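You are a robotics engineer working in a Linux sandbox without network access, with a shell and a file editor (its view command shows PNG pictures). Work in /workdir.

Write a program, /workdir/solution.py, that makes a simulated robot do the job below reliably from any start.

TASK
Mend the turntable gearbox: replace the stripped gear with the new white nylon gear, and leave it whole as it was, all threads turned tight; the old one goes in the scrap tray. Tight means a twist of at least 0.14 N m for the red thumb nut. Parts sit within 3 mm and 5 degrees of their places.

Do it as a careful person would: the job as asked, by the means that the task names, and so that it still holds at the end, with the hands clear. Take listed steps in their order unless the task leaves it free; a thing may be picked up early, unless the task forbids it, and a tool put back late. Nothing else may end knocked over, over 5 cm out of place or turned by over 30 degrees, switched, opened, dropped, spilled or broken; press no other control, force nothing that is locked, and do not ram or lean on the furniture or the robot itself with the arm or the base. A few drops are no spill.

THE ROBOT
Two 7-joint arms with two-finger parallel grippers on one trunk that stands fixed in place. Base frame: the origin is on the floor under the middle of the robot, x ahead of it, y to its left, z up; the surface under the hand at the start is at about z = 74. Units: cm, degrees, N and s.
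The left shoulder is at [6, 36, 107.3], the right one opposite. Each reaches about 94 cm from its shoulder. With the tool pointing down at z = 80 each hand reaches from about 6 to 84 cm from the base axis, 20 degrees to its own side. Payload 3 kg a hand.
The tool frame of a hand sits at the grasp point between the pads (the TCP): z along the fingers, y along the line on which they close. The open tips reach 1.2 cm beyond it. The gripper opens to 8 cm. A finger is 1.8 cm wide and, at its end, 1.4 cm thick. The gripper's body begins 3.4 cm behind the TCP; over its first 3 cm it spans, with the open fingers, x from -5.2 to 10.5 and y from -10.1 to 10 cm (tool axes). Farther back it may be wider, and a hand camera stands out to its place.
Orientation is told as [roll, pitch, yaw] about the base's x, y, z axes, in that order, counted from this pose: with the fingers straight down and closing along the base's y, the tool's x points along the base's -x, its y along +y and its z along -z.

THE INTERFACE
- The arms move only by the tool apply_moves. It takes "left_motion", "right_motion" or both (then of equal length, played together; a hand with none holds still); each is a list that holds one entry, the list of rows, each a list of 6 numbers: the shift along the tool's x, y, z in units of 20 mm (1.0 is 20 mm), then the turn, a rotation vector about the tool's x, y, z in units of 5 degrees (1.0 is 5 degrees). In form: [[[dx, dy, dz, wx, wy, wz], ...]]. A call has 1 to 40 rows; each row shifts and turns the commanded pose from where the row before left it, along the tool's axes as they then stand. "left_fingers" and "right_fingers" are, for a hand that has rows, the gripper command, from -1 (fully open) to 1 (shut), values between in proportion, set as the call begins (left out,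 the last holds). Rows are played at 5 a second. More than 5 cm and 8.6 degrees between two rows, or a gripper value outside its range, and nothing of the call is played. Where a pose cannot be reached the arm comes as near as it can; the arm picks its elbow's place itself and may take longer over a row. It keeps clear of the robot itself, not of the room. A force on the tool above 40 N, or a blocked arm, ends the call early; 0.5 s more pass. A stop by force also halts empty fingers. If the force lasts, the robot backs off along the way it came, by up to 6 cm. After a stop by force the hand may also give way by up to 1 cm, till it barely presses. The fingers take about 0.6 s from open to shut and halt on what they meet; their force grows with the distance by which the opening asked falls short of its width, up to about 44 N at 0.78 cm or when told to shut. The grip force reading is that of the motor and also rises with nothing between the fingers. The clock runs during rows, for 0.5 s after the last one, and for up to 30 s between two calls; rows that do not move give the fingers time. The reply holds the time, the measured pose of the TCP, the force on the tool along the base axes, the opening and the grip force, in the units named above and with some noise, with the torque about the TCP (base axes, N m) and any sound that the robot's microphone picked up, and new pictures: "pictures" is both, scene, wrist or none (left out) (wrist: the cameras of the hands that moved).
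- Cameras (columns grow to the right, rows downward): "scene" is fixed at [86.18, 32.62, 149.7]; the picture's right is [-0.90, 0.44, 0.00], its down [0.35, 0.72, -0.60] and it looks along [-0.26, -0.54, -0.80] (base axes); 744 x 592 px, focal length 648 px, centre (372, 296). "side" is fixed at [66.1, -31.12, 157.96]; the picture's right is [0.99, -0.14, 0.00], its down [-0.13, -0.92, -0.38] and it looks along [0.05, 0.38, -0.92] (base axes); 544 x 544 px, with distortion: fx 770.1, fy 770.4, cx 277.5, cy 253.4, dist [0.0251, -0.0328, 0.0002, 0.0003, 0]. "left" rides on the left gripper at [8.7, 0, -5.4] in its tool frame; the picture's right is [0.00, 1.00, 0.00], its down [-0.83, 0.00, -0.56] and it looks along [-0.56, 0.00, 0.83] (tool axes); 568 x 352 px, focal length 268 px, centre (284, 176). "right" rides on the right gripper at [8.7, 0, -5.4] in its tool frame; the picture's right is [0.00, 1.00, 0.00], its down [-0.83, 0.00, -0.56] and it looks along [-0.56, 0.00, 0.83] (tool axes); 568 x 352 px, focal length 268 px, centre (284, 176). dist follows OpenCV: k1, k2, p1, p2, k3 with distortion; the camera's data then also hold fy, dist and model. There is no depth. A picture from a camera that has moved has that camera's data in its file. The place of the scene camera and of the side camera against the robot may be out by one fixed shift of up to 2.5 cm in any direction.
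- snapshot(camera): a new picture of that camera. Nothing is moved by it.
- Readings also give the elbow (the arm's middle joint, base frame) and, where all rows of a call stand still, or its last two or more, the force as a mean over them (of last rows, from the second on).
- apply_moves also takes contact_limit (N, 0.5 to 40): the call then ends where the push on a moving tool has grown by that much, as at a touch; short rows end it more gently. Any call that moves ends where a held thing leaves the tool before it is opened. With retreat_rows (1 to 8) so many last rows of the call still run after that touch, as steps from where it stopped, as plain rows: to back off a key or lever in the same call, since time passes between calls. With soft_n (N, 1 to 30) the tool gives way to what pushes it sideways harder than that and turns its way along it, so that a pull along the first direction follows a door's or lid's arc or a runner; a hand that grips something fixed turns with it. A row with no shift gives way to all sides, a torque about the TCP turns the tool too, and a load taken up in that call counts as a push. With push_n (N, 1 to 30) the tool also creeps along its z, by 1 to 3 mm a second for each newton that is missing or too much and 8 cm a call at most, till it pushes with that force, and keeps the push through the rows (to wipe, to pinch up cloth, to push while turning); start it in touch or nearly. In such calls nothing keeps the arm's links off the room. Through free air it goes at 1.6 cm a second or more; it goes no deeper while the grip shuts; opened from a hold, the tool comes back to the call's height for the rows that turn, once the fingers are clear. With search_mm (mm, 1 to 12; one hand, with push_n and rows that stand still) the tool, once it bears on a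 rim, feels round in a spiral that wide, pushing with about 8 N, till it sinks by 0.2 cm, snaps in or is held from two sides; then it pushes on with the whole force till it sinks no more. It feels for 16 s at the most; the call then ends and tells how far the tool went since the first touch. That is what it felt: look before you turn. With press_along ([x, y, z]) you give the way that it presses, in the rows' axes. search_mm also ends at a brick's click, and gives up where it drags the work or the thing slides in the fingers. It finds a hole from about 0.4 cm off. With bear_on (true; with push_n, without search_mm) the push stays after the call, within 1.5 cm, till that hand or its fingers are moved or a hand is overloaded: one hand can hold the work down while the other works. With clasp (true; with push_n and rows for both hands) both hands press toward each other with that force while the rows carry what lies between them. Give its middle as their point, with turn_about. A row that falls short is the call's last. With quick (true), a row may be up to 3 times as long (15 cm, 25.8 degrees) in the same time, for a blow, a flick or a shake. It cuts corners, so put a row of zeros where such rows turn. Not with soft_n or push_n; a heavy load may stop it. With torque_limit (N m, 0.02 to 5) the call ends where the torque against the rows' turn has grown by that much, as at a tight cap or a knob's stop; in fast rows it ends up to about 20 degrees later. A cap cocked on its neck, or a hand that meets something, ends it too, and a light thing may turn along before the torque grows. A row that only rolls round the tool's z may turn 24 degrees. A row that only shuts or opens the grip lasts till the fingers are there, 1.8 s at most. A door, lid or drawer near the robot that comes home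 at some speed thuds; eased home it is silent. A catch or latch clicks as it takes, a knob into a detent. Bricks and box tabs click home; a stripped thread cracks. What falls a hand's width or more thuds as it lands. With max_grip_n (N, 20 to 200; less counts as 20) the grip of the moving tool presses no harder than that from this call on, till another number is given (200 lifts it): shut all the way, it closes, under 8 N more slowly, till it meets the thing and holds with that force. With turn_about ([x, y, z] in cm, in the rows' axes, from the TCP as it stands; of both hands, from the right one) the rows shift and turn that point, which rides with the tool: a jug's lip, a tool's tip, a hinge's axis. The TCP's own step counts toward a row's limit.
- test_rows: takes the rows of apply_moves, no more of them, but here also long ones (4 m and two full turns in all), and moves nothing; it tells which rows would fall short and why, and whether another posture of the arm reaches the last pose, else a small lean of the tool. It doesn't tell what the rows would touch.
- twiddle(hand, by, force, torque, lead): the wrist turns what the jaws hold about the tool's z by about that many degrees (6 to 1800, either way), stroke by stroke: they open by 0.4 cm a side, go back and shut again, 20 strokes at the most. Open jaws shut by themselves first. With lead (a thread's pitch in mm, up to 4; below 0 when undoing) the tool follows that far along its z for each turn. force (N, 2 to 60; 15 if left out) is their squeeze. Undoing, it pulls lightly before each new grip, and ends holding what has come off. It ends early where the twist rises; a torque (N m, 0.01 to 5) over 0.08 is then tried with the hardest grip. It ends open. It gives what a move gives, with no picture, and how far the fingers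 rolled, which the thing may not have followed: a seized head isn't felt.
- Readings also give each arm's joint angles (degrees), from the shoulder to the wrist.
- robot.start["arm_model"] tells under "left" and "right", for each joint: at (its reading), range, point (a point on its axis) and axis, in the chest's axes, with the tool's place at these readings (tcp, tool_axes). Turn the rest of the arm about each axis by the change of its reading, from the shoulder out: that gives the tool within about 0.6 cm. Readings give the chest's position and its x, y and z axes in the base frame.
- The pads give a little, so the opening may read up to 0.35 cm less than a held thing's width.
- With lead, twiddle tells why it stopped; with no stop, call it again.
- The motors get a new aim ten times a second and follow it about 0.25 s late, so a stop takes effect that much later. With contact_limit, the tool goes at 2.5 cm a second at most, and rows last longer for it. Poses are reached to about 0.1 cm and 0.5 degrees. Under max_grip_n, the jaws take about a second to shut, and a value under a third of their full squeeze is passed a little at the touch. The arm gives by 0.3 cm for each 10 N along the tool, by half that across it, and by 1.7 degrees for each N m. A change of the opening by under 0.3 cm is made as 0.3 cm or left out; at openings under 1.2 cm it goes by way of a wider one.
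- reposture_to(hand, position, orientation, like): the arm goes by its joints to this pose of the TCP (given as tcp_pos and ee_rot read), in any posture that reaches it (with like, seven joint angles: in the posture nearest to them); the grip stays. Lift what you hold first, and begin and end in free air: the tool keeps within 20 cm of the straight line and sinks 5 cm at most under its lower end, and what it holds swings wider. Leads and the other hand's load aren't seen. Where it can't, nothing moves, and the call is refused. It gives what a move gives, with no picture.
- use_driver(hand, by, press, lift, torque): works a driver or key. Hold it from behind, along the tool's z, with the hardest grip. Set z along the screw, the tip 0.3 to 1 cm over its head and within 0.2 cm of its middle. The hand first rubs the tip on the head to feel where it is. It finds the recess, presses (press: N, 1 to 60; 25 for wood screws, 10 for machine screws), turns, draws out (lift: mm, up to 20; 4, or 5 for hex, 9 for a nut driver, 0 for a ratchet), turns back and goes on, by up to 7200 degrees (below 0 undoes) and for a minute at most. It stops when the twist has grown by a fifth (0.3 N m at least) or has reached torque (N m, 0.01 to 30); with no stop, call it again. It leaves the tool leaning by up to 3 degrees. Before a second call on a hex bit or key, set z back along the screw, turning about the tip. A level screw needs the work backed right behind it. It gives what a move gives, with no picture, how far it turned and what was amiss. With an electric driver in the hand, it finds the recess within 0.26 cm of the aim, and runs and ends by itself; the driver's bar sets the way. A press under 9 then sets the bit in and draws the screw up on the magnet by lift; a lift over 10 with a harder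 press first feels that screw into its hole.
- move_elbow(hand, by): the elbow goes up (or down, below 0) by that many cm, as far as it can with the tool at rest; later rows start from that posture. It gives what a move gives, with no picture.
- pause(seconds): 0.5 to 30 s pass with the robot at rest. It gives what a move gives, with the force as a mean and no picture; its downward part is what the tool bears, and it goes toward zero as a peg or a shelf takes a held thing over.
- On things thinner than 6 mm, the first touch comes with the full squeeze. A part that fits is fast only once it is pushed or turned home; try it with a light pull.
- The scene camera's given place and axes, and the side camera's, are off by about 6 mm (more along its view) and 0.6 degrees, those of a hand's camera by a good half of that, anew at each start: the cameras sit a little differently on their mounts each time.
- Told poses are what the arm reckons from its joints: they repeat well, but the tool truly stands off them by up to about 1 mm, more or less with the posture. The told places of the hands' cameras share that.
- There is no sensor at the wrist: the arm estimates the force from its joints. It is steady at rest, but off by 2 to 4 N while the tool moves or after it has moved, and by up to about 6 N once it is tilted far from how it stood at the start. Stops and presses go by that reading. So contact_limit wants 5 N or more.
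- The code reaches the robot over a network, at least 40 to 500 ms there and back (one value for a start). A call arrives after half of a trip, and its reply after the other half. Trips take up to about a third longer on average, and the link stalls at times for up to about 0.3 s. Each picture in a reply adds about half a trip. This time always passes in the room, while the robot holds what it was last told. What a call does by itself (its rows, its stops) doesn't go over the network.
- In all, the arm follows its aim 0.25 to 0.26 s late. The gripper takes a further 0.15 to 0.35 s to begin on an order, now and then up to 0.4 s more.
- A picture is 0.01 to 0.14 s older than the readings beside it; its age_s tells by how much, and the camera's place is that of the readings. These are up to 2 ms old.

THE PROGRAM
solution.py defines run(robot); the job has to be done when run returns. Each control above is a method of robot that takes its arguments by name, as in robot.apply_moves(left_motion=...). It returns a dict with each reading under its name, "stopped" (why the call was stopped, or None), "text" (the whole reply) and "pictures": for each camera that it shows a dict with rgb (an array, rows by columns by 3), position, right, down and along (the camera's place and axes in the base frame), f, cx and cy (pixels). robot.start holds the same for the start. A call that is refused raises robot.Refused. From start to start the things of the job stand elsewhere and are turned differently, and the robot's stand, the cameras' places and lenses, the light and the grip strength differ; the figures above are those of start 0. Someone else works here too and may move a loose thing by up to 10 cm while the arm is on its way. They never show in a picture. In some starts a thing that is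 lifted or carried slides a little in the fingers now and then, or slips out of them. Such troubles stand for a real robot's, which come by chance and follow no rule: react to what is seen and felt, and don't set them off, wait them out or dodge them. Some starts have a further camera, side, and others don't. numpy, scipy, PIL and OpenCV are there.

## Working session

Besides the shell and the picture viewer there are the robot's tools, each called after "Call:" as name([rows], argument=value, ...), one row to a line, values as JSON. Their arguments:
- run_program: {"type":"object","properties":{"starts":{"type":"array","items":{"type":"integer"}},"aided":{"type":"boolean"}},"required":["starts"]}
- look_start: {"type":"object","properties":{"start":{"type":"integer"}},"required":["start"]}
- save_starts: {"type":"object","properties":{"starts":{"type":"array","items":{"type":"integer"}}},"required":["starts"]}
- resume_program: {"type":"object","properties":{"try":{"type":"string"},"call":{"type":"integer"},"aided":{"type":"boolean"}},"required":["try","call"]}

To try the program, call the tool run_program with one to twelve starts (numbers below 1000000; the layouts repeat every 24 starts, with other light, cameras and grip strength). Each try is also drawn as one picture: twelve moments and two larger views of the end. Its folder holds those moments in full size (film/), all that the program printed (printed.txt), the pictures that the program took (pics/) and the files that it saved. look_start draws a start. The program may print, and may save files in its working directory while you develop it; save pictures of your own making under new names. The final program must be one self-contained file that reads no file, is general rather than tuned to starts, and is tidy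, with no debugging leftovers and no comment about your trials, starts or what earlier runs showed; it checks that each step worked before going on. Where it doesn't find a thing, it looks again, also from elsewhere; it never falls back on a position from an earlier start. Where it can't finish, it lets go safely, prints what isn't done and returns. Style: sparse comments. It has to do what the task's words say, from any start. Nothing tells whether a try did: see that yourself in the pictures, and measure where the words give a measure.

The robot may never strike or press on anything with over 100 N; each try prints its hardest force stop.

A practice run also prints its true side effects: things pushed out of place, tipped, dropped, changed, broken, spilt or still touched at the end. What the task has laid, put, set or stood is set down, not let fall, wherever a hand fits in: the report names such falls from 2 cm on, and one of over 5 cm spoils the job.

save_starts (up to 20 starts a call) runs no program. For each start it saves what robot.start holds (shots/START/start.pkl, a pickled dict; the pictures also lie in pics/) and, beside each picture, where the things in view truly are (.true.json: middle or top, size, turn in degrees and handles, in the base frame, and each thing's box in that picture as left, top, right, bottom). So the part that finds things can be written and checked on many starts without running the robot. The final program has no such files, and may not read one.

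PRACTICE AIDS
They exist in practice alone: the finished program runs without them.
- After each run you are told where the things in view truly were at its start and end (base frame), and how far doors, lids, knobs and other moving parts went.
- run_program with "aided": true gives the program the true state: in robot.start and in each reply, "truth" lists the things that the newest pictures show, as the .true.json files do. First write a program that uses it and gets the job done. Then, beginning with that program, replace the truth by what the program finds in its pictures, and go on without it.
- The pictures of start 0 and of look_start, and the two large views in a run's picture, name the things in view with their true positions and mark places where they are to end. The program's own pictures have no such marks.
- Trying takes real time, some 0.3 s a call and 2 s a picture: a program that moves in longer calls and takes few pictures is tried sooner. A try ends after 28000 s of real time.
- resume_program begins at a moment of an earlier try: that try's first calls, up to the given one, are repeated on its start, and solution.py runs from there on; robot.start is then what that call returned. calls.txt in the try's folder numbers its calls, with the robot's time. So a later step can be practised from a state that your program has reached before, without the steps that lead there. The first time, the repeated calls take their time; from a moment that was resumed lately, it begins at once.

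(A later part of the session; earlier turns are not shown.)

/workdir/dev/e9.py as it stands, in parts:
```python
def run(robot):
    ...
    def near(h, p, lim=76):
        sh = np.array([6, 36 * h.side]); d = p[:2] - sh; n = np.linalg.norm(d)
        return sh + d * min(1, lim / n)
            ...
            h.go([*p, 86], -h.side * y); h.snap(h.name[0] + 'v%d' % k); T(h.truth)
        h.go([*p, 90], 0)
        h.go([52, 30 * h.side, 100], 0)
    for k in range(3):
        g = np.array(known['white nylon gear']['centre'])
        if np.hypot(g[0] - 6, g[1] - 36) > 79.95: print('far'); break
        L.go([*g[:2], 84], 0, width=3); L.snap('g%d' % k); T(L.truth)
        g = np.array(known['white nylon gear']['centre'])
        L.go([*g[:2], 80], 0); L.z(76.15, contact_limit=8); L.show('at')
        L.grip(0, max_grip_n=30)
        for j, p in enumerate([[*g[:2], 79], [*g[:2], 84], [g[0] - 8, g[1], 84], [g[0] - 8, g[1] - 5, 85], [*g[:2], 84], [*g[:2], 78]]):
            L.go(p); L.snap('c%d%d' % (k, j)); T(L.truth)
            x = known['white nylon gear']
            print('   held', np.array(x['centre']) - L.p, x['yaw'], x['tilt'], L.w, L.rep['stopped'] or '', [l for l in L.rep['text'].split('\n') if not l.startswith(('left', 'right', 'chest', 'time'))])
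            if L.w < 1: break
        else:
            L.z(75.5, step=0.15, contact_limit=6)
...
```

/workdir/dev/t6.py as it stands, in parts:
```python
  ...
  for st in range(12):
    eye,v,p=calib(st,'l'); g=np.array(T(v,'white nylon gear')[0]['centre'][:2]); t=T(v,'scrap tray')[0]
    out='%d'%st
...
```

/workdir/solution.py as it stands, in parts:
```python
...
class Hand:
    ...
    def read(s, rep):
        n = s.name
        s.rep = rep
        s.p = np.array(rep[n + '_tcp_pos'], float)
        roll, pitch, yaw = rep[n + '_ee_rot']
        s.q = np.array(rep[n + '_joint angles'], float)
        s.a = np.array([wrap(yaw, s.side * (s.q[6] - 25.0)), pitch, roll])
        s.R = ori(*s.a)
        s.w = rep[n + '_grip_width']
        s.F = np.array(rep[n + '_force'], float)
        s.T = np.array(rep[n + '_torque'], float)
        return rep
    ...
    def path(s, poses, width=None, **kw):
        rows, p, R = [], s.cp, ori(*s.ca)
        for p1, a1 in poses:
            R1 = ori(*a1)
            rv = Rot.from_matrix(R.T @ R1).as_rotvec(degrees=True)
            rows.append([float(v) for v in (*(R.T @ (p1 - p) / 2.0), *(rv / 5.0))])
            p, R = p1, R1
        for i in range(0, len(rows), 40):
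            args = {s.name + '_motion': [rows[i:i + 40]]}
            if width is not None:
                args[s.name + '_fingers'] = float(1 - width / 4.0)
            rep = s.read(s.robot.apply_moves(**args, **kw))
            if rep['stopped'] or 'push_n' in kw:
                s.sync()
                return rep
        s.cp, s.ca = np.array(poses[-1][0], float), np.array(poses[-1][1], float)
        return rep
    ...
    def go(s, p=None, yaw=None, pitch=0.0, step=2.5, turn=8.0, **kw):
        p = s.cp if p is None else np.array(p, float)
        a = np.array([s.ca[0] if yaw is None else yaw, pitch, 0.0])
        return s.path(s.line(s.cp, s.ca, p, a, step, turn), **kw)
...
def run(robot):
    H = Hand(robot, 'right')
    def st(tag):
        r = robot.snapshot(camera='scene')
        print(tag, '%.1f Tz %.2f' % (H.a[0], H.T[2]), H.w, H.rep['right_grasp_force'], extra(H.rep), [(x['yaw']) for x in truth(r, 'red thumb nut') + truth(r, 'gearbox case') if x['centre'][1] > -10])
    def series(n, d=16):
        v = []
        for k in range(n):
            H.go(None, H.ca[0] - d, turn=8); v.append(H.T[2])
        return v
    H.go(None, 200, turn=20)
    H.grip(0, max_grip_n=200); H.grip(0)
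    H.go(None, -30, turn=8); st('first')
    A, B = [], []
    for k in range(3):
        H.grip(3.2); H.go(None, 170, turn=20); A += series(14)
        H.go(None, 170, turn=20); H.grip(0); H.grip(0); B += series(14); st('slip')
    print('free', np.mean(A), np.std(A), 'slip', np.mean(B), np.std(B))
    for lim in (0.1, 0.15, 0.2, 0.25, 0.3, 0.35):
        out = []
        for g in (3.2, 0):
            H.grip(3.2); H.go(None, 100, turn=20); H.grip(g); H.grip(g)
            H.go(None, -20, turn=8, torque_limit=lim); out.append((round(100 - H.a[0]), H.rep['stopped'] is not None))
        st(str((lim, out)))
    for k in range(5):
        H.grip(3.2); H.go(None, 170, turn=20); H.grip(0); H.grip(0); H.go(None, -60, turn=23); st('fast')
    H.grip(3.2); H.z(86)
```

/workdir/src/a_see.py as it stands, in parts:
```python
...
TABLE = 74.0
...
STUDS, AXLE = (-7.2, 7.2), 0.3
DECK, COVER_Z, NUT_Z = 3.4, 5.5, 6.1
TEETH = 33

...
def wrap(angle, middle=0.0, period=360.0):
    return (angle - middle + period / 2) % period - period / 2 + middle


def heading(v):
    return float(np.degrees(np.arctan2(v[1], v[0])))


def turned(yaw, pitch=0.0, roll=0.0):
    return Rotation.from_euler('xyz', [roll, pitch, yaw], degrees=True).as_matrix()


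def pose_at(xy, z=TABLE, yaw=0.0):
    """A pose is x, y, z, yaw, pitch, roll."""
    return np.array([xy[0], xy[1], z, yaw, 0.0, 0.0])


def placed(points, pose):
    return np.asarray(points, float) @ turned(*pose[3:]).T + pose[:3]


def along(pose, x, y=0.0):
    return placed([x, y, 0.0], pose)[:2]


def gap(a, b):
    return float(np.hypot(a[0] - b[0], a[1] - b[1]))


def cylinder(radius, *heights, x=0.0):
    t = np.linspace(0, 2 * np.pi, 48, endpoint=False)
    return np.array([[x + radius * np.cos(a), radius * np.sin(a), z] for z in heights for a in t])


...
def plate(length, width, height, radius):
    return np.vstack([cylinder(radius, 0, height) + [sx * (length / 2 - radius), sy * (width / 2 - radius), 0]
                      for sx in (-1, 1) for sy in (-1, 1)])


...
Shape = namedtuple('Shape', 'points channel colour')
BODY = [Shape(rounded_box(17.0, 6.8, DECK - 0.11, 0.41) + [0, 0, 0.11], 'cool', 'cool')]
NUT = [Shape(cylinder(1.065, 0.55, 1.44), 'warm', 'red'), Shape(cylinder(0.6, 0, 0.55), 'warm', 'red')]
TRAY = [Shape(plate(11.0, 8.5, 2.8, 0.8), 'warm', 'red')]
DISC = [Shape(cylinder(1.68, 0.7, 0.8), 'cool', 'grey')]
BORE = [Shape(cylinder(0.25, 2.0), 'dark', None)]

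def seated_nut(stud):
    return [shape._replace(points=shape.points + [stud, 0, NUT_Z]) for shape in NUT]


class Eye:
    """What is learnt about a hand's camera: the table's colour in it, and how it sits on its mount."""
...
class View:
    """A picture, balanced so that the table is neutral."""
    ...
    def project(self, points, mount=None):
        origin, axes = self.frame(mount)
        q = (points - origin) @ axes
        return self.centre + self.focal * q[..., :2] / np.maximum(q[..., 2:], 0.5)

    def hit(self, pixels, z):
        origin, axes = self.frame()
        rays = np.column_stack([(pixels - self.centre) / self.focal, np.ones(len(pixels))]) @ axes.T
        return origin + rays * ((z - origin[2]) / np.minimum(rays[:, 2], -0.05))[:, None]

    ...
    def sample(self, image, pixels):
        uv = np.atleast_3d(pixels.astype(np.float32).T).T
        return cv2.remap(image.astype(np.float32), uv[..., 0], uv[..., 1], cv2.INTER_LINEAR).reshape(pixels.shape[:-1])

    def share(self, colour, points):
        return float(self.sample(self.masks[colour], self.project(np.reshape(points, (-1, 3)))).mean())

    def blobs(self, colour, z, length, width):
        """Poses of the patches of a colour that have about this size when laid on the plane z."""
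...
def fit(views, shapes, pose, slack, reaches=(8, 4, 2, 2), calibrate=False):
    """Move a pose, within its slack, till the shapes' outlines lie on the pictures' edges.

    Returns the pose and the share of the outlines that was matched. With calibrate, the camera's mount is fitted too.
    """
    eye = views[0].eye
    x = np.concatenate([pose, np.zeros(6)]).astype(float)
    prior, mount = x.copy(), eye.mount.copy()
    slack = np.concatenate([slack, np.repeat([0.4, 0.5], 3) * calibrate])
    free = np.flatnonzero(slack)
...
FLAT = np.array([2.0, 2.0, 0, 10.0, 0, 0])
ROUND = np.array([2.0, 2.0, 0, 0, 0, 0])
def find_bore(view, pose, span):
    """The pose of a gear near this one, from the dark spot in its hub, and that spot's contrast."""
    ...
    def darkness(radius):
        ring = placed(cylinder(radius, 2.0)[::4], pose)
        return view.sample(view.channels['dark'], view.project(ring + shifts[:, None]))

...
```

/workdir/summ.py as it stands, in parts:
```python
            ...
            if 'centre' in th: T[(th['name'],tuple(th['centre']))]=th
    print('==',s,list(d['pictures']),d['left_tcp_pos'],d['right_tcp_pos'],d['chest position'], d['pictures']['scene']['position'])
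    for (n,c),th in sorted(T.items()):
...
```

View /workdir/v/m.png

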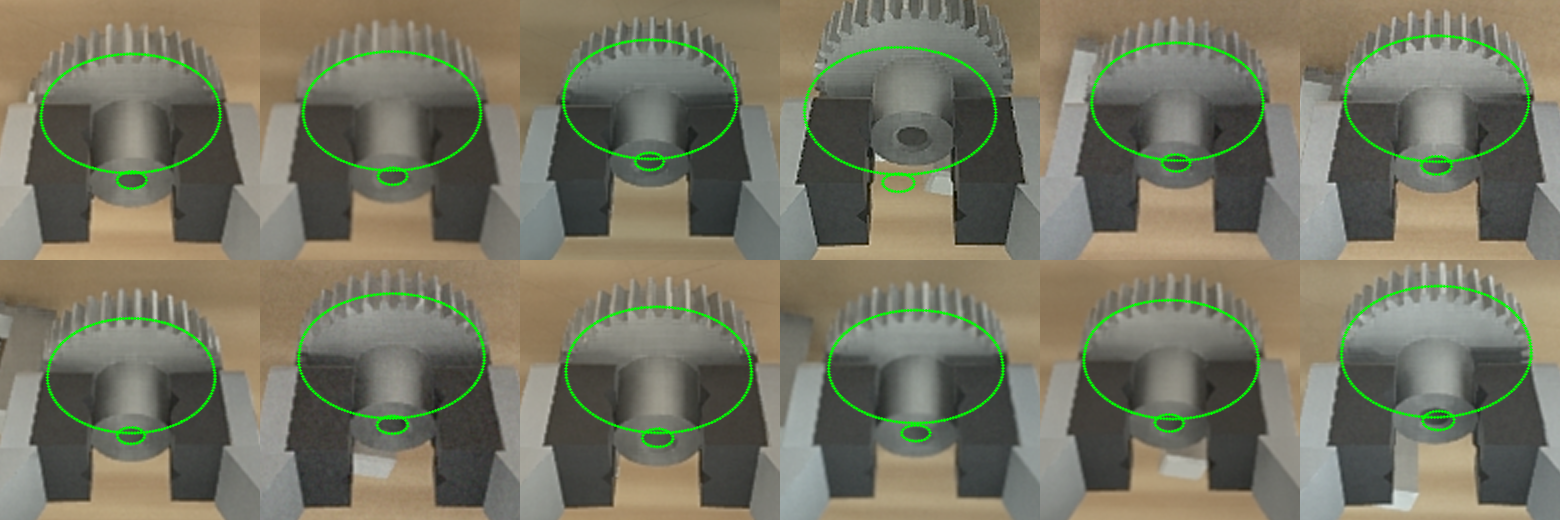

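```bash
cd /workdir && python - <<'E'
s=open('src/a_see.py').read()
s=s.replace("TEETH = 33","TEETH = 36\nHUB_Z, DISC_Z = 1.9, 0.7")
s=s.replace("cylinder(1.68, 0.7, 0.8)","cylinder(1.68, DISC_Z - 0.1, DISC_Z)").replace("BORE = [Shape(cylinder(0.25, 2.0)","BORE = [Shape(cylinder(0.25, HUB_Z)").replace("cylinder(radius, 2.0)[::4]","cylinder(radius, HUB_Z)[::4]")
s+='''

def tooth_angle(view, pose):
    """The direction of one of a gear's teeth."""
    t = np.linspace(0, 2 * np.pi, 360, endpoint=False)
    ring = np.column_stack([1.66 * np.cos(t), 1.66 * np.sin(t), np.full(len(t), DISC_Z)]) + pose[:3]
    light = -view.sample(view.channels['dark'], view.project(ring))
    return np.degrees(np.angle(np.sum((light - light.mean()) * np.exp(1j * TEETH * t)))) / TEETH


def best_of(found, least):
    found = [f for f in found if f[1] > least]
    return max(found, key=lambda f: f[1])[0] if found else None


def find_case(views, shapes):
    pose = best_of([fit([view], BODY, guess, FLAT + [0, 0, 0.5, 0, 0, 0], (12, 12, 8, 6, 4, 3, 2))
                    for view in views for guess in view.blobs('blue', TABLE + 2, (14, 25), (5, 14))], 0.5)
    if pose is None:
        return None
    pose[2] = TABLE
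    motor = [[-5.0, y, 1.7] for y in (5.0, 5.5, 6.0)]
    pose = min((pose, pose + [0, 0, 0, 180, 0, 0]),
               key=lambda p: sum(view.share('wood', placed(motor, p)) for view in views))
    return fit(views, shapes, pose, FLAT, (8, 8, 4, 4))[0]


def find_tray(views):
    return best_of([fit([view], TRAY, guess, FLAT, (10, 6, 3, 2))
                    for view in views for guess in view.blobs('red', TABLE + 1.4, (9, 17), (6, 14))], 0.35)


def new_gears(view):
    for guess in view.blobs('grey', TABLE + 0.6, (2.8, 6), (2.5, 5)):
        disc, score = fit([view], DISC, guess, ROUND)
        pose, contrast = find_bore(view, disc, 0.5)
        if score > 0.3 and contrast > 0.25:
            pose[3] = tooth_angle(view, pose)
            yield pose, score + contrast


def loose_nuts(view):
    for guess in view.blobs('red', TABLE + 1.1, (1.7, 3.8), (1.5, 3)):
        pose, score = fit([view], NUT, guess, ROUND, (6, 4, 2, 2))
        if score > 0.6:
            yield pose, score
'''
open('src/a_see.py','w').write(s)
E
cat > src/b_move.py <<'E'


# ---------------------------------------------------------------- moving

DOWN = np.diag([-1.0, 1.0, -1.0])
CLEAR = TABLE + 11.5
REACH = 78.6
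SWING = 120.0

# How a part is held: the jaws' opening to pass it, its width, and the TCP's height over its foot.
Grasp = namedtuple('Grasp', 'name opening width height')
NUT_GRASP = Grasp('nut', 3.6, 2.08, 1.5)
GEAR_GRASP = Grasp('gear', 2.8, 1.4, 2.15)
COVER_GRASP = Grasp('cover', 6.4, 4.38, 0.7)


class Trouble(Exception):
    pass


class Hand:
    def __init__(self, robot, name):
        self.robot, self.name = robot, name
        self.side = 1 if name == 'left' else -1
        self.shoulder = np.add(robot.start['chest position'], robot.start['arm_model'][name]['point'][0])[:2]
        self.eye = Eye()
        self.holding = None
        self.read(robot.start)
        self.aim = self.pose.copy()

    def read(self, reply):
        place = reply[self.name + '_tcp_pos']
        roll, pitch, yaw = reply[self.name + '_ee_rot']
        wrist = reply[self.name + '_joint angles'][6]
        self.pose = np.array([*place, wrap(yaw, self.bearing(place) + self.side * wrist), pitch, roll])
        self.width = reply[self.name + '_grip_width']
        self.force = np.array(reply[self.name + '_force'])
        return reply

    def bearing(self, xy):
        return heading(np.subtract(xy[:2], self.shoulder))

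    def distance(self, xy):
        return gap(xy, self.shoulder)

    def mid_yaw(self, xy):
        """The yaw at which the wrist has as much room either way."""
        return self.bearing(xy) - 45 * self.side

    def yaw_along(self, xy, yaw):
        """The one of yaw and its opposite that suits the wrist, looking outward if it can."""
        return wrap(yaw, self.bearing(xy) - 20 * self.side, 180)

    def within_reach(self, xy, reach=REACH):
        return self.shoulder + (xy[:2] - self.shoulder) * min(1.0, reach / self.distance(xy))

    def play(self, poses, opening=None, **options):
        """Run through poses, one a row. Returns whether a limit among the options ended it early."""
        for first in range(0, len(poses), 40):
            rows, last = [], self.aim
            for pose in poses[first:first + 40]:
                a, b = turned(*last[3:]) @ DOWN, turned(*pose[3:]) @ DOWN
                turn = Rotation.from_matrix(a.T @ b).as_rotvec(degrees=True)
                rows.append([float(v) for v in (*((pose[:3] - last[:3]) @ a / 2), *(turn / 5))])
                last = pose
            if opening is not None:
                options[self.name + '_fingers'] = float(1 - opening / 4)
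            stopped = self.read(self.robot.apply_moves(**{self.name + '_motion': [rows]}, **options))['stopped']
            self.aim = self.pose.copy() if stopped or 'push_n' in options else np.array(last, float)
            self.check_hold()
            if stopped and not {'contact_limit', 'torque_limit', 'push_n'} & set(options):
                raise Trouble('the %s hand was stopped: %s' % (self.name, stopped))
            if stopped:
                return True
        return False

    def check_hold(self):
        if self.holding and self.width < self.holding.width - 0.6:
            lost, self.holding = self.holding, None
            raise Trouble('the %s slipped out of the %s hand' % (lost.name, self.name))

    def move(self, pose, step=3.0, turn=20.0, ease=False, **options):
        change = pose - self.aim
        if np.abs([*change[4:], *pose[4:]]).max() > 0.05:
            turn = min(turn, 7.0)
        count = max(np.linalg.norm(change[:3]) / step, np.abs(change[3:]).sum() / turn, 0.5)
        t = np.linspace(0, 1, int(np.ceil(count * (1.5 if ease else 1))) + 1)[1:]
        return self.play([self.aim + change * k for k in (t * t * (3 - 2 * t) if ease else t)], **options)

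    def shift(self, dz=0.0, dyaw=0.0, **options):
        return self.move(self.aim + [0, 0, dz, dyaw, 0, 0], **options)

    def to_height(self, z, **options):
        return self.shift(z - self.aim[2], **options)

    def travel(self, pose, **options):
        """Up to a clear height, then over to a pose at least as high."""
        if self.aim[2] < CLEAR - 0.2:
            self.to_height(CLEAR, step=2.0, ease=True)
        self.move(pose, ease=True, **options)
        if np.linalg.norm(self.pose[:3] - pose[:3]) > 1.5:
            self.aim = self.pose.copy()
            raise Trouble('the %s hand fell short of its aim' % self.name)

    def settle(self, pose, tolerance=0.025):
        """Come to a pose closely; little hops free the joints' friction."""
        self.move(pose, step=1.0)
        for _ in range(6):
            error = self.pose - pose
            if np.hypot(*error[:2]) < tolerance and abs(error[2]) < 0.08 and np.abs(error[3:]).max() < 0.3:
                break
            self.aim += 0.6 * error
            self.play([pose + [0, 0, dz, 0, 0, 0] for dz in (0.25, 0.1, 0)])

    def lower(self, z):
        """Down through what ought to be free air."""
        for _ in range(2):
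            if not self.to_height(z, step=0.5, contact_limit=10) or self.pose[2] < z + 0.15:
                return
        raise Trouble('the %s hand met something on its way down' % self.name)

    def touch(self, z):
        """Down till the hand bears on something, to z at the most. Returns the height reached."""
        for _ in range(4):
            before = self.pose[2]
            if not self.to_height(z, step=0.12, contact_limit=6) or self.pose[2] > before - 0.15:
                break
        return self.pose[2]

    def jaws(self, opening, **options):
        self.play([self.aim.copy()], opening, **options)

    def grip(self, grasp, force=30):
        self.jaws(0, max_grip_n=force)
        if self.width > grasp.width + 0.2:
            self.jaws(0)
        if abs(self.width - grasp.width) > 0.25:
            self.jaws(grasp.opening)
            raise Trouble('the %s hand missed the %s' % (self.name, grasp.name))
        self.holding = grasp

    def release(self):
        grasp, self.holding = self.holding, None
        self.jaws(grasp.opening)
        if self.width < grasp.opening - 0.3:
            self.jaws(grasp.opening)

    def twiddle(self, **options):
        grasp, self.holding = self.holding, None
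        stopped = self.read(self.robot.twiddle(hand=self.name, **options))['stopped']
        self.aim = self.pose.copy()
        if abs(self.width - grasp.width) < 0.25:
            self.holding = grasp
        return stopped

    def look(self):
        self.read(self.robot.pause(seconds=0.5))
        reply = self.robot.snapshot(camera=self.name)
        self.check_hold()
        return View(reply['pictures'][self.name], self.eye)

    def park(self):
        home = pose_at(self.shoulder + [42, -2 * self.side], TABLE + 24, -20 * self.side)
        if np.linalg.norm(self.aim[:3] - home[:3]) > 2:
            self.travel(home)


# ---------------------------------------------------------------- room on the table

CELL, CORNER, CELLS = 0.5, np.array([35.0, -65.0]), (150, 260)
LOW, TALL = TABLE + 4.3, TABLE + 8.7
CASE_PLAN = np.array([[x, y, 0] for x in (-8.5, 8.5) for y in (-3.4, 3.4)])
MOTOR_PLAN = np.array([[x, y, 0] for x in (-6.5, -3.5) for y in (3.0, 7.0)])
COVER_PLAN = np.array([[x, y, 0] for x in (-8.5, 8.5) for y in (-2.2, 2.2)])


def paint(image, points, value):
    cv2.fillConvexPoly(image, cv2.convexHull(np.clip(np.round(points), -2000, 2000).astype(np.int32)), value)


def cell_of(points):
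    return (points[..., :2] - CORNER) / CELL


class Room:
    """Where clutter stands: all that no picture shows to be in front of bare table or of a known thing."""

    def __init__(self, views, known):
        grid = CORNER + CELL * np.moveaxis(np.indices(CELLS), 0, 2)
        empty = np.zeros((2, *CELLS), bool)
        for view in views:
            bare = cv2.morphologyEx(view.masks['wood'].astype(np.uint8), cv2.MORPH_OPEN, np.ones((3, 3), np.uint8))
            for points in known:
                paint(bare, view.project(points), 1)
            for level, z in enumerate((TABLE + 0.3, LOW)):
                empty[level] |= view.sample(bare, view.project(np.dstack([grid, np.full(CELLS, z)]))) > 0.5
        _, labels, stats, _ = cv2.connectedComponentsWithStats(empty[0].astype(np.uint8))
        top = np.zeros(CELLS, np.uint8)
        paint(top, np.argwhere(labels == 1 + np.argmax(stats[1:, cv2.CC_STAT_AREA]))[:, ::-1], 1)
        self.inland = cv2.distanceTransform(top, cv2.DIST_L2, 5) * CELL
        self.clutter = ~empty & (self.inland > 1.5)
        self.clutter[1] &= cv2.dilate(self.clutter[0].astype(np.uint8), np.ones((5, 5), np.uint8)) > 0

    def with_things(self, low, tall=()):
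        """Distances to the nearest obstacle near the table top and at the height of the gearbox's cover."""
        fields = []
        for clutter, things in zip(self.clutter, (low, tall)):
            free = (~clutter).astype(np.uint8)
            for points in things:
                paint(free, cell_of(points)[:, ::-1], 0)
            fields.append(cv2.distanceTransform(free, cv2.DIST_L2, 5) * CELL)
        return fields


def value_at(field, points):
    index = np.clip(np.round(cell_of(points)).astype(int), 0, np.array(CELLS) - 1)
    return field[index[..., 0], index[..., 1]]


def crowding(fields, spots, z, yaw, pitch, opening):
    """How far the hand would come too near to things, at each of some spots."""
    body = np.array([[x, y, 3.4] for x in np.linspace(-10.5, 5.2, 11) for y in np.linspace(-10.1, 10.1, 15)])
    weight = np.where((np.abs(body[:, 0]) > 4.5) & (np.abs(body[:, 1]) > 5), 0.15, 1.0)
    fingers = np.array([[x, s * (opening / 2 + y), h] for x in (-1, 1) for s in (-1, 1)
                        for y, h in ((0, -0.7), (1.5, -0.7), (2.8, 1.5))])
    weight = np.concatenate([weight, np.full(len(fingers), 5.0)])
    points = placed(np.vstack([body, fingers]), np.array([0, 0, z, yaw, pitch, 0]))
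    heights = points[:, 2]
    if heights[:len(body)].min() < TABLE + 0.8:
        return np.full(len(spots), np.inf)
    xy = spots[:, None, :2] + points[:, :2]
    room = np.where(heights < LOW, value_at(fields[0], xy), value_at(fields[1], xy))
    return np.maximum(1.3 - room, 0) @ (weight * (heights < TALL))
E
cat > src/c_job.py <<'E'


# ---------------------------------------------------------------- the job

# A part that stands loose on the table for a while: how it is held and how it is found.
Part = namedtuple('Part', 'name grasp find')
NEW_GEAR = Part('new gear', GEAR_GRASP, new_gears)
NUTS = {stud: Part(name, NUT_GRASP, loose_nuts) for stud, name in zip(STUDS, ('first nut', 'second nut'))}

PITCH = 0.1
TIGHT = 0.22
STUD_TOP = 6.8


class Job:
    def __init__(self, robot):
        self.left, self.right = self.hands = [Hand(robot, name) for name in ('left', 'right')]
        self.case = self.home = self.tray = self.room = None
        self.views = []
        self.seated = set(STUDS)
        self.loose = {}
        self.cover_grip = None

    def use(self, hand):
        for other in self.hands:
            if other is not hand:
                other.park()
        return hand

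    def nearest(self, xy):
        return min(self.hands, key=lambda hand: hand.distance(xy))

    def case_shapes(self):
        return BODY + [shape for stud in self.seated for shape in seated_nut(stud)]

    # ------------------------------------------------------------ looking

    def survey(self, wider=False):
        spots = [(58, 32), (72, 22), (58, 18), (58, 4)] + [(72, 6), (48, 12), (72, 40)] * wider
        self.views = []
        for hand in self.hands:
            if hand.holding is not COVER_GRASP:
                self.use(hand)
                for x, y in spots:
                    hand.travel(pose_at((x, y * hand.side), TABLE + 26))
                    self.views.append(hand.look())
        self.map_table()

    def map_table(self):
        case, tray = find_case(self.views, self.case_shapes()), find_tray(self.views)
        if case is None or tray is None:
            raise Trouble('the %s is not in sight' % ('gearbox' if case is None else 'scrap tray'))
        self.case, self.tray = case, tray
        known = [placed(plate(19, 8.6, 3.8, 1), case), placed(plate(19, 6.2, 8.2, 1), case),
                 placed(plate(4.6, 6, 3.4, 1) + [-5, 5, 0], case), placed(plate(13, 10.5, 3.2, 1), tray)]
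        for part, pose in self.loose.items():
            found = self.identify(part, self.views)
            self.loose[part] = pose if found is None else found
        known += [placed(cylinder(2.6, 0, 2.4), pose) for pose in self.loose.values()]
        self.room = Room(self.views, known)

    def identify(self, part, views):
        """Where a loose part stands, leaving out its twin and the nuts on the gearbox."""
        twins = [pose for other, pose in self.loose.items() if other is not part and other.find is part.find]
        found = []
        for view in views:
            nuts = [view.hit(view.project(placed([[stud, 0, NUT_Z + 1]], self.case)), TABLE + 1)[0] for stud in self.seated]
            found += [f for f in part.find(view) if all(gap(f[0], other) > 1.5 for other in twins + nuts)]
        return best_of(found, 0)

    def calibrate(self):
        """Learn how each camera sits on its hand, from pictures taken while the hand turns over the gearbox."""
        for hand in self.hands:
            self.use(hand)
            xy = hand.within_reach(self.case, 76.5)
            views = []
            for turn in (105, 35, -35, -105):
                hand.travel(pose_at(xy, CLEAR + 0.5, hand.mid_yaw(xy) + turn * hand.side))
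                views.append(hand.look())
            guess = find_case(views, BODY)
            for pose in [self.case] + [guess] * (guess is not None):
                hand.eye.mount = np.zeros(6)
                pose, score = fit(views, self.case_shapes(), pose, FLAT, (24, 24, 16, 16, 12, 8, 8, 4, 4, 2, 2), True)
                if score > 0.65:
                    self.case = pose_at(pose, yaw=wrap(pose[3], self.case[3], 180))
                    break
            else:
                hand.eye.mount = np.zeros(6)
                raise Trouble('the gearbox does not match in the %s camera' % hand.name)

    def locate(self, hand):
        """Measure the gearbox's pose from straight above it. Returns the picture."""
        self.use(hand)
        for _ in range(4):
            xy = hand.within_reach(self.case)
            hand.travel(pose_at(xy, CLEAR + 0.5, hand.yaw_along(xy, self.case[3])))
            view = hand.look()
            pose = best_of([fit([view], self.case_shapes(), self.case, FLAT, reaches)
                            for reaches in ((4, 4, 2, 2), (16, 12, 8, 4, 2, 2))], 0.55)
            if pose is None:
                self.survey()
                self.use(hand)
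                continue
            moved, self.case = gap(pose, self.case), pose
            if moved < 0.6:
                return view
        raise Trouble('the gearbox cannot be located')

    # ------------------------------------------------------------ planning

    def fields(self, without=None, case=True, tray=True):
        low = [placed(cylinder(1.8, 0), pose) for part, pose in self.loose.items() if part is not without]
        low += [placed(TRAY[0].points, self.tray)] * tray
        low += [placed(CASE_PLAN, self.case), placed(MOTOR_PLAN, self.case)] * case
        return self.room.with_things(low, [placed(COVER_PLAN, self.case)] * case)

    def approach(self, hand, xy, z, opening, fields, pitch=None):
        """The least crowded pose of the hand at a spot, and its cost. It leans, by pitch only, where reach asks it."""
        lean = max(0.0, (hand.distance(xy) - REACH) / 0.29)
        options = []
        for yaw in hand.mid_yaw(xy) + np.arange(-135, 136, 7.5):
            outward = np.cos(np.radians(yaw - hand.bearing(xy)))
            tilt = -lean / (outward or 1e-9) if pitch is None else pitch
            if abs(tilt) <= 32:
                cost = crowding(fields, np.array([xy[:2]]), z, yaw, tilt, opening)[0]
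                options.append((cost + 0.02 * abs(tilt) + 0.002 * abs(yaw - hand.bearing(xy)),
                                np.array([xy[0], xy[1], z, yaw, tilt, 0])))
        return min(options, key=lambda o: o[0]) if options else (np.inf, None)

    def free_spot(self, near, grasp, users):
        """A spot near a place where each of some (hand, pitch) can work at the table."""
        fields = self.fields()
        spots = near[:2] + np.array(list(itertools.product(np.arange(-36, 36.1, 1.5), repeat=2)))
        keep = (value_at(fields[0], spots) > 4.0) & (value_at(self.room.inland, spots) > 3.5)
        for hand, _ in users:
            reach = np.linalg.norm(spots - hand.shoulder, axis=1)
            keep &= (reach > 48) & (reach < REACH - 2)
        spots = spots[keep]
        if not len(spots):
            raise Trouble('there is no free spot on the table')
        cost = 0.1 * np.linalg.norm(spots - near[:2], axis=1)
        cost += 0.3 * np.maximum(6 - value_at(self.room.inland, spots), 0) + 0.3 * np.maximum(5.5 - value_at(fields[0], spots), 0)
        for hand, pitch in users:
            cost += 2 * np.min([crowding(fields, spots, TABLE + grasp.height, hand.mid_yaw(near) + turn, pitch, grasp.opening + 1)
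                                for turn in range(-105, 106, 15)], axis=0)
        return spots[np.argmin(cost)]

    def workable(self, pose, reach):
        return (all(hand.distance(pose) < reach for hand in self.hands) and
                all(self.nearest(along(pose, stud)).distance(along(pose, stud)) < reach for stud in STUDS))

    def work_place(self):
        """The nearest place to which the gearbox can slide so that both hands can work on it."""
        field = self.fields(case=False)[0]
        plan = np.array([[x, y, 0] for x in np.linspace(-8.5, 8.5, 9) for y in (-3.4, 0, 3.4)] + [*MOTOR_PLAN])
        plan = placed(plan, self.case)
        room = min(2.0, value_at(field, plan).min() - 0.3)
        options = []
        for shift in itertools.product(np.arange(-18, 18.1, 0.5), repeat=2):
            shift = np.array([*shift, 0])
            if self.workable(self.case + [*shift, 0, 0, 0], REACH - 1):
                way = plan + np.linspace(0, 1, 12)[:, None, None] * shift
                squeeze = np.maximum(room - value_at(field, way), 0).max()
                overhang = (value_at(self.room.inland, plan + shift) < 1).sum()
                if overhang <= 6:
                    options.append((np.linalg.norm(shift) + 10 * squeeze + overhang, shift))
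        if not options:
            raise Trouble('there is no room for the gearbox within reach')
        return self.case + [*min(options, key=lambda o: o[0])[1], 0, 0, 0]

    # ------------------------------------------------------------ loose parts

    def sight(self, hand, part):
        """Hover over a loose part till it is seen under the hand. Returns the pose in which to take it."""
        grasp = part.grasp
        for _ in range(5):
            pose = self.approach(hand, self.loose[part], TABLE + grasp.height, grasp.opening, self.fields(part))[1]
            if pose is None:
                raise Trouble('the %s is out of reach' % part.name)
            self.use(hand).travel(np.array([*pose[:2], CLEAR, *pose[3:]]), opening=grasp.opening)
            found = self.identify(part, [hand.look()])
            if found is None:
                raise Trouble('the %s is not where it was' % part.name)
            self.loose[part] = found
            if gap(found, pose) < 1.0:
                return np.array([*found[:2], *pose[2:]])
        raise Trouble('the %s cannot be located' % part.name)

    def pick(self, hand, part):
        """Take a loose part. Returns its pose as the fingers shut on it."""
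        pose = self.sight(hand, part)
        above = pose + [0, 0, 2.2, 0, 0, 0]
        hand.move(np.array([*pose[:2], *hand.aim[2:]]))
        hand.lower(above[2])
        found = self.identify(part, [hand.look()])
        if found is not None and gap(found, pose) > 0.5:
            self.loose[part] = found
            raise Trouble('the %s has been moved' % part.name)
        hand.lower(pose[2] + 0.3)
        hand.settle(pose, 0.04)
        hand.grip(part.grasp)
        hand.part = part
        return self.loose.pop(part)

    def set_down(self, hand, xy, floor, fields):
        """Stand what a hand holds on a surface, and let go."""
        grasp = hand.holding
        z = floor + grasp.height
        pose = self.approach(hand, xy, z, grasp.opening, fields, hand.aim[4] * (abs(hand.aim[4]) > 1.5))[1]
        hand.travel(np.array([*pose[:2], CLEAR, *pose[3:]]))
        hand.lower(z + 1.0)
        if hand.touch(z - 0.7) < z - 0.6:
            raise Trouble('the %s found nothing to stand on' % grasp.name)
        hand.release()
        hand.to_height(hand.aim[2] + 2.5, step=0.8)

    def put_aside(self, hand, part, users=()):
        pitch = hand.aim[4] * (abs(hand.aim[4]) > 1.5)
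        spot = self.free_spot(hand.pose, part.grasp, [(hand, pitch)] + [(other, 0.0) for other in users])
        self.loose[part] = pose_at(spot)
        self.set_down(hand, spot, TABLE, self.fields(part))

    def bring(self, part, hand):
        """Have a loose part stand where a hand can take it upright."""
        for _ in range(3):
            xy, grasp = self.loose[part], part.grasp
            costs = [self.approach(h, xy, TABLE + grasp.height, grasp.opening, self.fields(part))[0] for h in self.hands]
            if hand.distance(xy) < REACH - 0.5 and costs[self.hands.index(hand)] < min(costs) + 2:
                return
            free = [h for h in self.hands if not h.holding]
            porter = min(free, key=lambda h: costs[self.hands.index(h)])
            self.pick(porter, part)
            self.put_aside(porter, part, [hand])
        raise Trouble('the %s cannot be brought within reach' % part.name)

    # ------------------------------------------------------------ steps

    def prepare(self):
        self.loose = {}
        self.survey()
        self.calibrate()
        gear = self.identify(NEW_GEAR, self.views)
        if gear is None:
            raise Trouble('the new gear is not in sight')
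        case, self.loose[NEW_GEAR] = self.case, gear
        self.map_table()
        self.case = case

    def slide_case(self, goal):
        """Ease the gearbox over the table by its cover, which the nuts hold."""
        hand = min(self.hands, key=lambda h: max(h.distance(self.case), h.distance(goal)))
        self.locate(hand)
        x = min(np.arange(-4, 4.1, 0.25), key=lambda x: abs(x + 0.5) + 10 * max(
            0, max(hand.distance(along(p, x)) for p in (self.case, goal)) - REACH - 0.7))
        yaw = hand.yaw_along(self.case, self.case[3])
        hand.travel(pose_at(along(self.case, x), CLEAR, yaw), opening=COVER_GRASP.opening)
        hand.lower(TABLE + COVER_Z + COVER_GRASP.height)
        hand.grip(COVER_GRASP, 200)
        start, lifted = hand.pose[2], hand.aim[2] + 0.6
        try:
            hand.to_height(lifted, step=0.2)
            hand.move(pose_at(along(goal, x), lifted, yaw + wrap(goal[3] - self.case[3])), step=0.6, turn=2.0, ease=True)
            self.case = goal.copy()
        finally:
            hand.to_height(start, step=0.2)
            if hand.holding:
                hand.release()
        self.locate(hand)

    def draw_near(self):
        for _ in range(3):
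            if self.workable(self.case, REACH):
                if self.home is not None:
                    self.calibrate()
                return
            goal = self.work_place()
            if self.home is None:
                self.home = self.case.copy()
            self.slide_case(goal)
        raise Trouble('the gearbox stays out of reach')

    def stroke(self, hand, xy, z, sense, force, first=False):
        """Take a fresh grip on a nut with the wrist wound back. Sense is 1 to undo, -1 to tighten."""
        if hand.holding:
            hand.release()
        hand.move(pose_at(xy, z, hand.mid_yaw(xy) - sense * SWING))
        hand.grip(NUT_GRASP, force)

    def over_nut(self, stud, z, sense):
        hand = self.nearest(along(self.case, stud))
        self.locate(hand)
        xy = along(self.case, stud)
        hand.travel(pose_at(xy, CLEAR, hand.mid_yaw(xy) - sense * SWING), opening=NUT_GRASP.opening)
        hand.lower(z + 0.3)
        hand.settle(pose_at(xy, z, hand.aim[3]), 0.05)
        return hand, xy

    def take_nut_off(self, stud):
        z = TABLE + NUT_Z + NUT_GRASP.height
        hand, xy = self.over_nut(stud, z, 1)
        rise = PITCH * 2 * SWING / 360
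        hand.grip(NUT_GRASP, 200)
        hand.shift(0, 40, turn=5.0)
        hand.shift(rise, 2 * SWING - 40)
        for k in range(1, 8):
            self.stroke(hand, xy, z + k * rise, 1, 25)
            hand.shift(rise, 2 * SWING)
        for _ in range(6):
            if not hand.holding:
                hand.grip(NUT_GRASP, 25)
            if 'come off' in (hand.twiddle(by=-720, force=25, lead=-10 * PITCH) or '') and hand.holding:
                break
        else:
            raise Trouble('the %s does not come off' % NUTS[stud].name)
        hand.move(pose_at(hand.aim, hand.aim[2] + 1.0, hand.aim[3]), step=0.25)
        self.seated.discard(stud)
        self.put_aside(hand, NUTS[stud])
        self.sight(hand, NUTS[stud])

    def take_cover_off(self):
        hand = self.left
        self.locate(hand)
        x = -0.8 * np.cos(np.radians(hand.aim[3] - self.case[3]))
        pose = pose_at(along(self.case, x), TABLE + COVER_Z + COVER_GRASP.height, hand.yaw_along(self.case, self.case[3]))
        hand.travel(np.array([*pose[:2], CLEAR, *pose[3:]]), opening=COVER_GRASP.opening)
        hand.lower(pose[2] + 0.3)
        hand.settle(pose, 0.04)
        hand.grip(COVER_GRASP)
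        self.cover_grip = (hand.pose[:3] - self.case[:3]) @ turned(self.case[3])
        hand.shift(1.8, step=0.2)
        self.locate(hand)

    def scrap_old_gear(self):
        hand = self.right
        self.locate(hand)
        pose = pose_at(along(self.case, AXLE), TABLE + DECK + GEAR_GRASP.height, hand.yaw_along(self.case, self.case[3]))
        hand.travel(np.array([*pose[:2], CLEAR, *pose[3:]]), opening=GEAR_GRASP.opening)
        hand.lower(pose[2] + 0.3)
        hand.settle(pose, 0.04)
        hand.grip(GEAR_GRASP)
        hand.shift(3.2, step=0.4)
        for _ in range(4):
            xy = hand.within_reach(self.tray)
            hand.travel(pose_at(xy, CLEAR + 2, hand.yaw_along(xy, hand.bearing(xy))))
            tray = find_tray([hand.look()])
            if tray is None:
                self.survey()
                continue
            moved, self.tray = gap(tray, self.tray), tray
            if moved < 1.0:
                break
        self.set_down(hand, hand.within_reach(self.tray), TABLE + 0.4, self.fields(tray=False))

    def in_hand(self, hand, view, drop):
        """Where the bore of a held gear appears, in the hand's axes."""
        pose, contrast = find_bore(view, pose_at(hand.pose, hand.pose[2] - drop), 0.7)
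        return (pose[:3] - hand.pose[:3]) @ turned(hand.pose[3]) if contrast > 0.08 else None

    def seat(self, hand, pose, hover):
        """Lower a held part over its pins, feeling for them if it lands on top."""
        for _ in range(3):
            hand.move(np.array([*pose[:2], *hand.aim[2:3], *pose[3:]]))
            hand.lower(hover + 0.3)
            hand.settle(np.array([*pose[:2], hover, *pose[3:]]))
            if hand.touch(pose[2] - 0.25) < pose[2] + 0.2:
                return
            hand.play([hand.aim.copy()] * 3, push_n=8, search_mm=5)
            if hand.pose[2] < pose[2] + 0.2 or hand.touch(pose[2] - 0.25) < pose[2] + 0.2:
                return
            hand.to_height(hover + 0.5, step=0.3)
        raise Trouble('the %s does not go home' % hand.holding.name)

    def fit_new_gear(self):
        hand = self.right
        self.bring(NEW_GEAR, hand)
        gear = self.pick(hand, NEW_GEAR)
        offset = (gear[:3] - hand.pose[:3]) @ turned(hand.pose[3])
        teeth = gear[3] - hand.pose[3]
        first = self.in_hand(hand, hand.look(), -offset[2])
        now = self.in_hand(hand, self.locate(hand), -offset[2])
        if first is not None and now is not None:
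            offset[:2] = offset[0] + now[0] - first[0], now[1]
        yaw = wrap(self.case[3] - teeth, hand.aim[3], 360 / TEETH)
        place = placed([AXLE, 0, DECK], self.case) - turned(yaw) @ offset
        self.seat(hand, pose_at(place, place[2], yaw), place[2] + 2.8)
        hand.release()
        hand.shift(2.0, step=0.5)

    def put_cover_on(self):
        hand = self.left
        self.locate(hand)
        place = placed(self.cover_grip * [1, 0, 1], self.case)
        self.seat(hand, pose_at(place, place[2], hand.yaw_along(self.case, self.case[3])), place[2] + 1.7)
        hand.release()
        hand.shift(2.0, step=0.5)

    def start_nut(self, hand, stud):
        """Set a held nut on its stud and turn it till a pull shows that the thread has caught."""
        for _ in range(4):
            self.locate(hand)
            xy = along(self.case, stud)
            z = TABLE + STUD_TOP + hand.drop
            hand.travel(pose_at(xy, CLEAR, hand.mid_yaw(xy) + SWING))
            hand.lower(z + 0.8)
            hand.settle(pose_at(xy, z + 0.5, hand.aim[3]))
            if hand.touch(z - 0.6) < z - 0.45:
                continue
            hand.shift(-0.1)
            hand.shift(-PITCH * 2 * SWING / 360, -2 * SWING, turn=10.0)
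            low = hand.aim[2]
            hand.to_height(hand.pose[2] + 0.4, step=0.1)
            caught = hand.aim[2] - hand.pose[2] > 0.18
            if caught:
                hand.to_height(low + 0.1, step=0.15)
                return xy
        raise Trouble('the %s does not catch its thread' % NUTS[stud].name)

    def put_nut_on(self, stud):
        part = NUTS[stud]
        hand = self.nearest(along(self.case, stud))
        self.bring(part, hand)
        self.pick(hand, part)
        hand.drop = hand.pose[2] - TABLE
        xy = self.start_nut(hand, stud)
        self.seated.add(stud)
        z, seat = hand.pose[2], TABLE + NUT_Z + NUT_GRASP.height
        fall = PITCH * 2 * SWING / 360
        for _ in range(16):
            self.stroke(hand, xy, z, -1, 20)
            z = max(z - fall, seat - 0.05)
            if not hand.shift(z - hand.aim[2], -2 * SWING, torque_limit=0.1):
                continue
            self.stroke(hand, xy, z, -1, 200)
            if hand.shift(0, -100, turn=2.5, torque_limit=TIGHT):
                hand.shift(0, -3, turn=1.5)
                hand.release()
                hand.shift(2.0, step=0.5)
                return
        raise Trouble('the %s does not get tight' % part.name)

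    def put_back(self):
        if self.home is not None:
            self.slide_case(self.home)

    def finish(self):
        for hand in self.hands:
            hand.to_height(max(hand.aim[2], CLEAR))
        for hand in self.hands:
            hand.park()


def run(robot):
    job = Job(robot)
    steps = [('find the parts', job.prepare), ('bring the gearbox within reach', job.draw_near)]
    steps += [('take the %s off' % NUTS[stud].name, lambda stud=stud: job.take_nut_off(stud)) for stud in STUDS]
    steps += [('fetch the new gear', lambda: job.bring(NEW_GEAR, job.right)), ('take the cover off', job.take_cover_off),
              ('scrap the stripped gear', job.scrap_old_gear), ('fit the new gear', job.fit_new_gear),
              ('put the cover on', job.put_cover_on)]
    steps += [('put the %s on' % NUTS[stud].name, lambda stud=stud: job.put_nut_on(stud)) for stud in STUDS]
    steps += [('put the gearbox back', job.put_back)]
    for name, step in steps:
        try:
            step()
        except Trouble as trouble:
            print('Not done: %s (%s)' % (name, trouble))
            break
    job.finish()
E
cat > src/z_dev.py <<'E'


# ================= development hooks (not part of the final program) =================
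import pickle as _pk, functools as _ft, traceback as _tb, time as _time
np.set_printoptions(precision=2, suppress=True, linewidth=220)
_log = open('log.txt', 'w')
_S = {'n': 0, 'depth': 0, 't': 0.0, 'truth': {}, 'pic': 0}
def _say(*a):
    print('  ' * _S['depth'] + ' '.join(str(x) for x in a), file=_log, flush=True)
class _Proxy:
    def __init__(s, robot):
        s.r = robot; s.start = robot.start; s.Refused = robot.Refused
    def __getattr__(s, k):
        f = getattr(s.r, k)
        def call(**kw):
            rep = f(**kw); _S['n'] += 1; _S['t'] = rep.get('time_s', _S['t'])
            h = kw.get('hand') or kw.get('camera') or ('left' if 'left_motion' in kw else 'right')
            if k == 'snapshot':
                _S['pic'] += 1
                _pk.dump((rep['pictures'][h], rep.get(h + '_tcp_pos'), rep.get(h + '_ee_rot'), rep.get('truth'), rep.get(h + '_grip_width')), open('p%03d.pkl' % _S['pic'], 'wb'))
                ch = []
                by = {}
                for x in rep.get('truth') or []:
                    if 'centre' in x and 'shirt' not in x['name']:
                        by.setdefault(x['name'], []).append((*x['centre'], x['yaw'], x['tilt']))
                for n, v in by.items():
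                    for x in v:
                        if x not in _S['truth'].get(n, []) and n not in ('brass gear', 'black gear'):
                            ch.append('%s%s' % (n.split()[-1] if 'gear' != n.split()[-1] else n.split()[0], x))
                    _S['truth'][n] = (v + [x for x in _S['truth'].get(n, []) if x not in v])[:2 if 'nut' in n else 1]
                _say('#%d PIC %d %s' % (_S['n'], _S['pic'], h), ' '.join(ch))
            elif k != 'pause':
                o = {a: b for a, b in kw.items() if not a.endswith('motion') and a != 'hand'}
                ex = [l for l in rep['text'].split('\n') if not l.startswith(('left', 'right', 'chest', 'time', 'stops so far'))]
                _say('#%d %.0f %s %s' % (_S['n'], _S['t'], h[0], '' if k == 'apply_moves' else k), rep[h + '_tcp_pos'], rep[h + '_ee_rot'], 'F', rep[h + '_force'], 'w', rep[h + '_grip_width'], rep[h + '_grasp_force'],
                     ' '.join('%s=%.2f' % (a.split('_')[-1] if 'fingers' in a else a, b) for a, b in o.items()), ' | '.join(ex)[:230])
            return rep
        return call
def _short(x):
    if isinstance(x, Hand): return x.name
    if isinstance(x, (Part, Grasp)): return x.name
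    if isinstance(x, View): return 'view'
    if isinstance(x, (list, tuple)): return '[..]' if len(x) > 3 else '[' + ','.join(_short(y) for y in x) + ']'
    if isinstance(x, np.ndarray) and x.size > 8: return 'arr'
    if isinstance(x, float): return '%.2f' % x
    return str(x)
def _trace(cls, name):
    f = getattr(cls, name)
    @_ft.wraps(f)
    def g(self, *a, **k):
        _say('>', name, *[_short(x) for x in a]); _S['depth'] += 1
        try:
            r = f(self, *a, **k)
        except Trouble as t:
            _S['depth'] -= 1
            if not getattr(t, 'said', 0):
                t.said = 1; _say('TROUBLE', name, t); print('trouble #%d t=%.0f %s: %s' % (_S['n'], _S['t'], name, t))
            raise
        except BaseException:
            _S['depth'] -= 1; raise
        _S['depth'] -= 1
        extra = ''
        if name in ('locate', 'calibrate', 'map_table'): extra = 'case %s' % self.case[[0, 1, 3]]
        if name == 'calibrate': extra += ' mounts %s %s' % (self.left.eye.mount, self.right.eye.mount)
        if name == 'map_table': extra += ' tray %s loose %s' % (self.tray[[0, 1, 3]], {p.name: v[[0, 1, 3]] for p, v in self.loose.items()})
        if r is not None or extra: _say('<', name, _short(r) if r is not None else '', extra)
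        return r
    setattr(cls, name, g)
for _n, _f in list(vars(Job).items()):
    if callable(_f) and _n not in ('__init__', 'use', 'nearest', 'case_shapes', 'fields', 'workable', 'stroke'):
        _trace(Job, _n)
_fit = fit
def fit(views, shapes, pose, slack, reaches=(8, 4, 2, 2), calibrate=False):
    r = _fit(views, shapes, pose, slack, reaches, calibrate)
    import sys
    if sys._getframe(1).f_code.co_name in ('calibrate', 'locate') or sys._getframe(2).f_code.co_name == 'locate':
        _say('fit', r[0], '%.2f' % r[1])
    return r
_run = run
def run(robot):
    t0 = _time.time()
    try:
        _run(_Proxy(robot))
    except Exception:
        print(_tb.format_exc()[-900:]); _say(_tb.format_exc())
    print('sim %.0f real %.0f calls %d pics %d' % (_S['t'], _time.time() - t0, _S['n'], _S['pic']))
E
cat > dev/build.sh <<'E'
#!/bin/sh
cd /workdir
if [ "$1" = final ]; then cat src/a_see.py src/b_move.py src/c_job.py > solution.py; else cat src/a_see.py src/b_move.py src/c_job.py src/z_dev.py > solution.py; fi
python -m py_compile solution.py && wc -l solution.py
E
chmod +x dev/build.sh; dev/build.sh; python -m pyflakes solution.py 2>&1 | head
```

```text
1081 solution.py
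python3.13: No module named pyflakes
```

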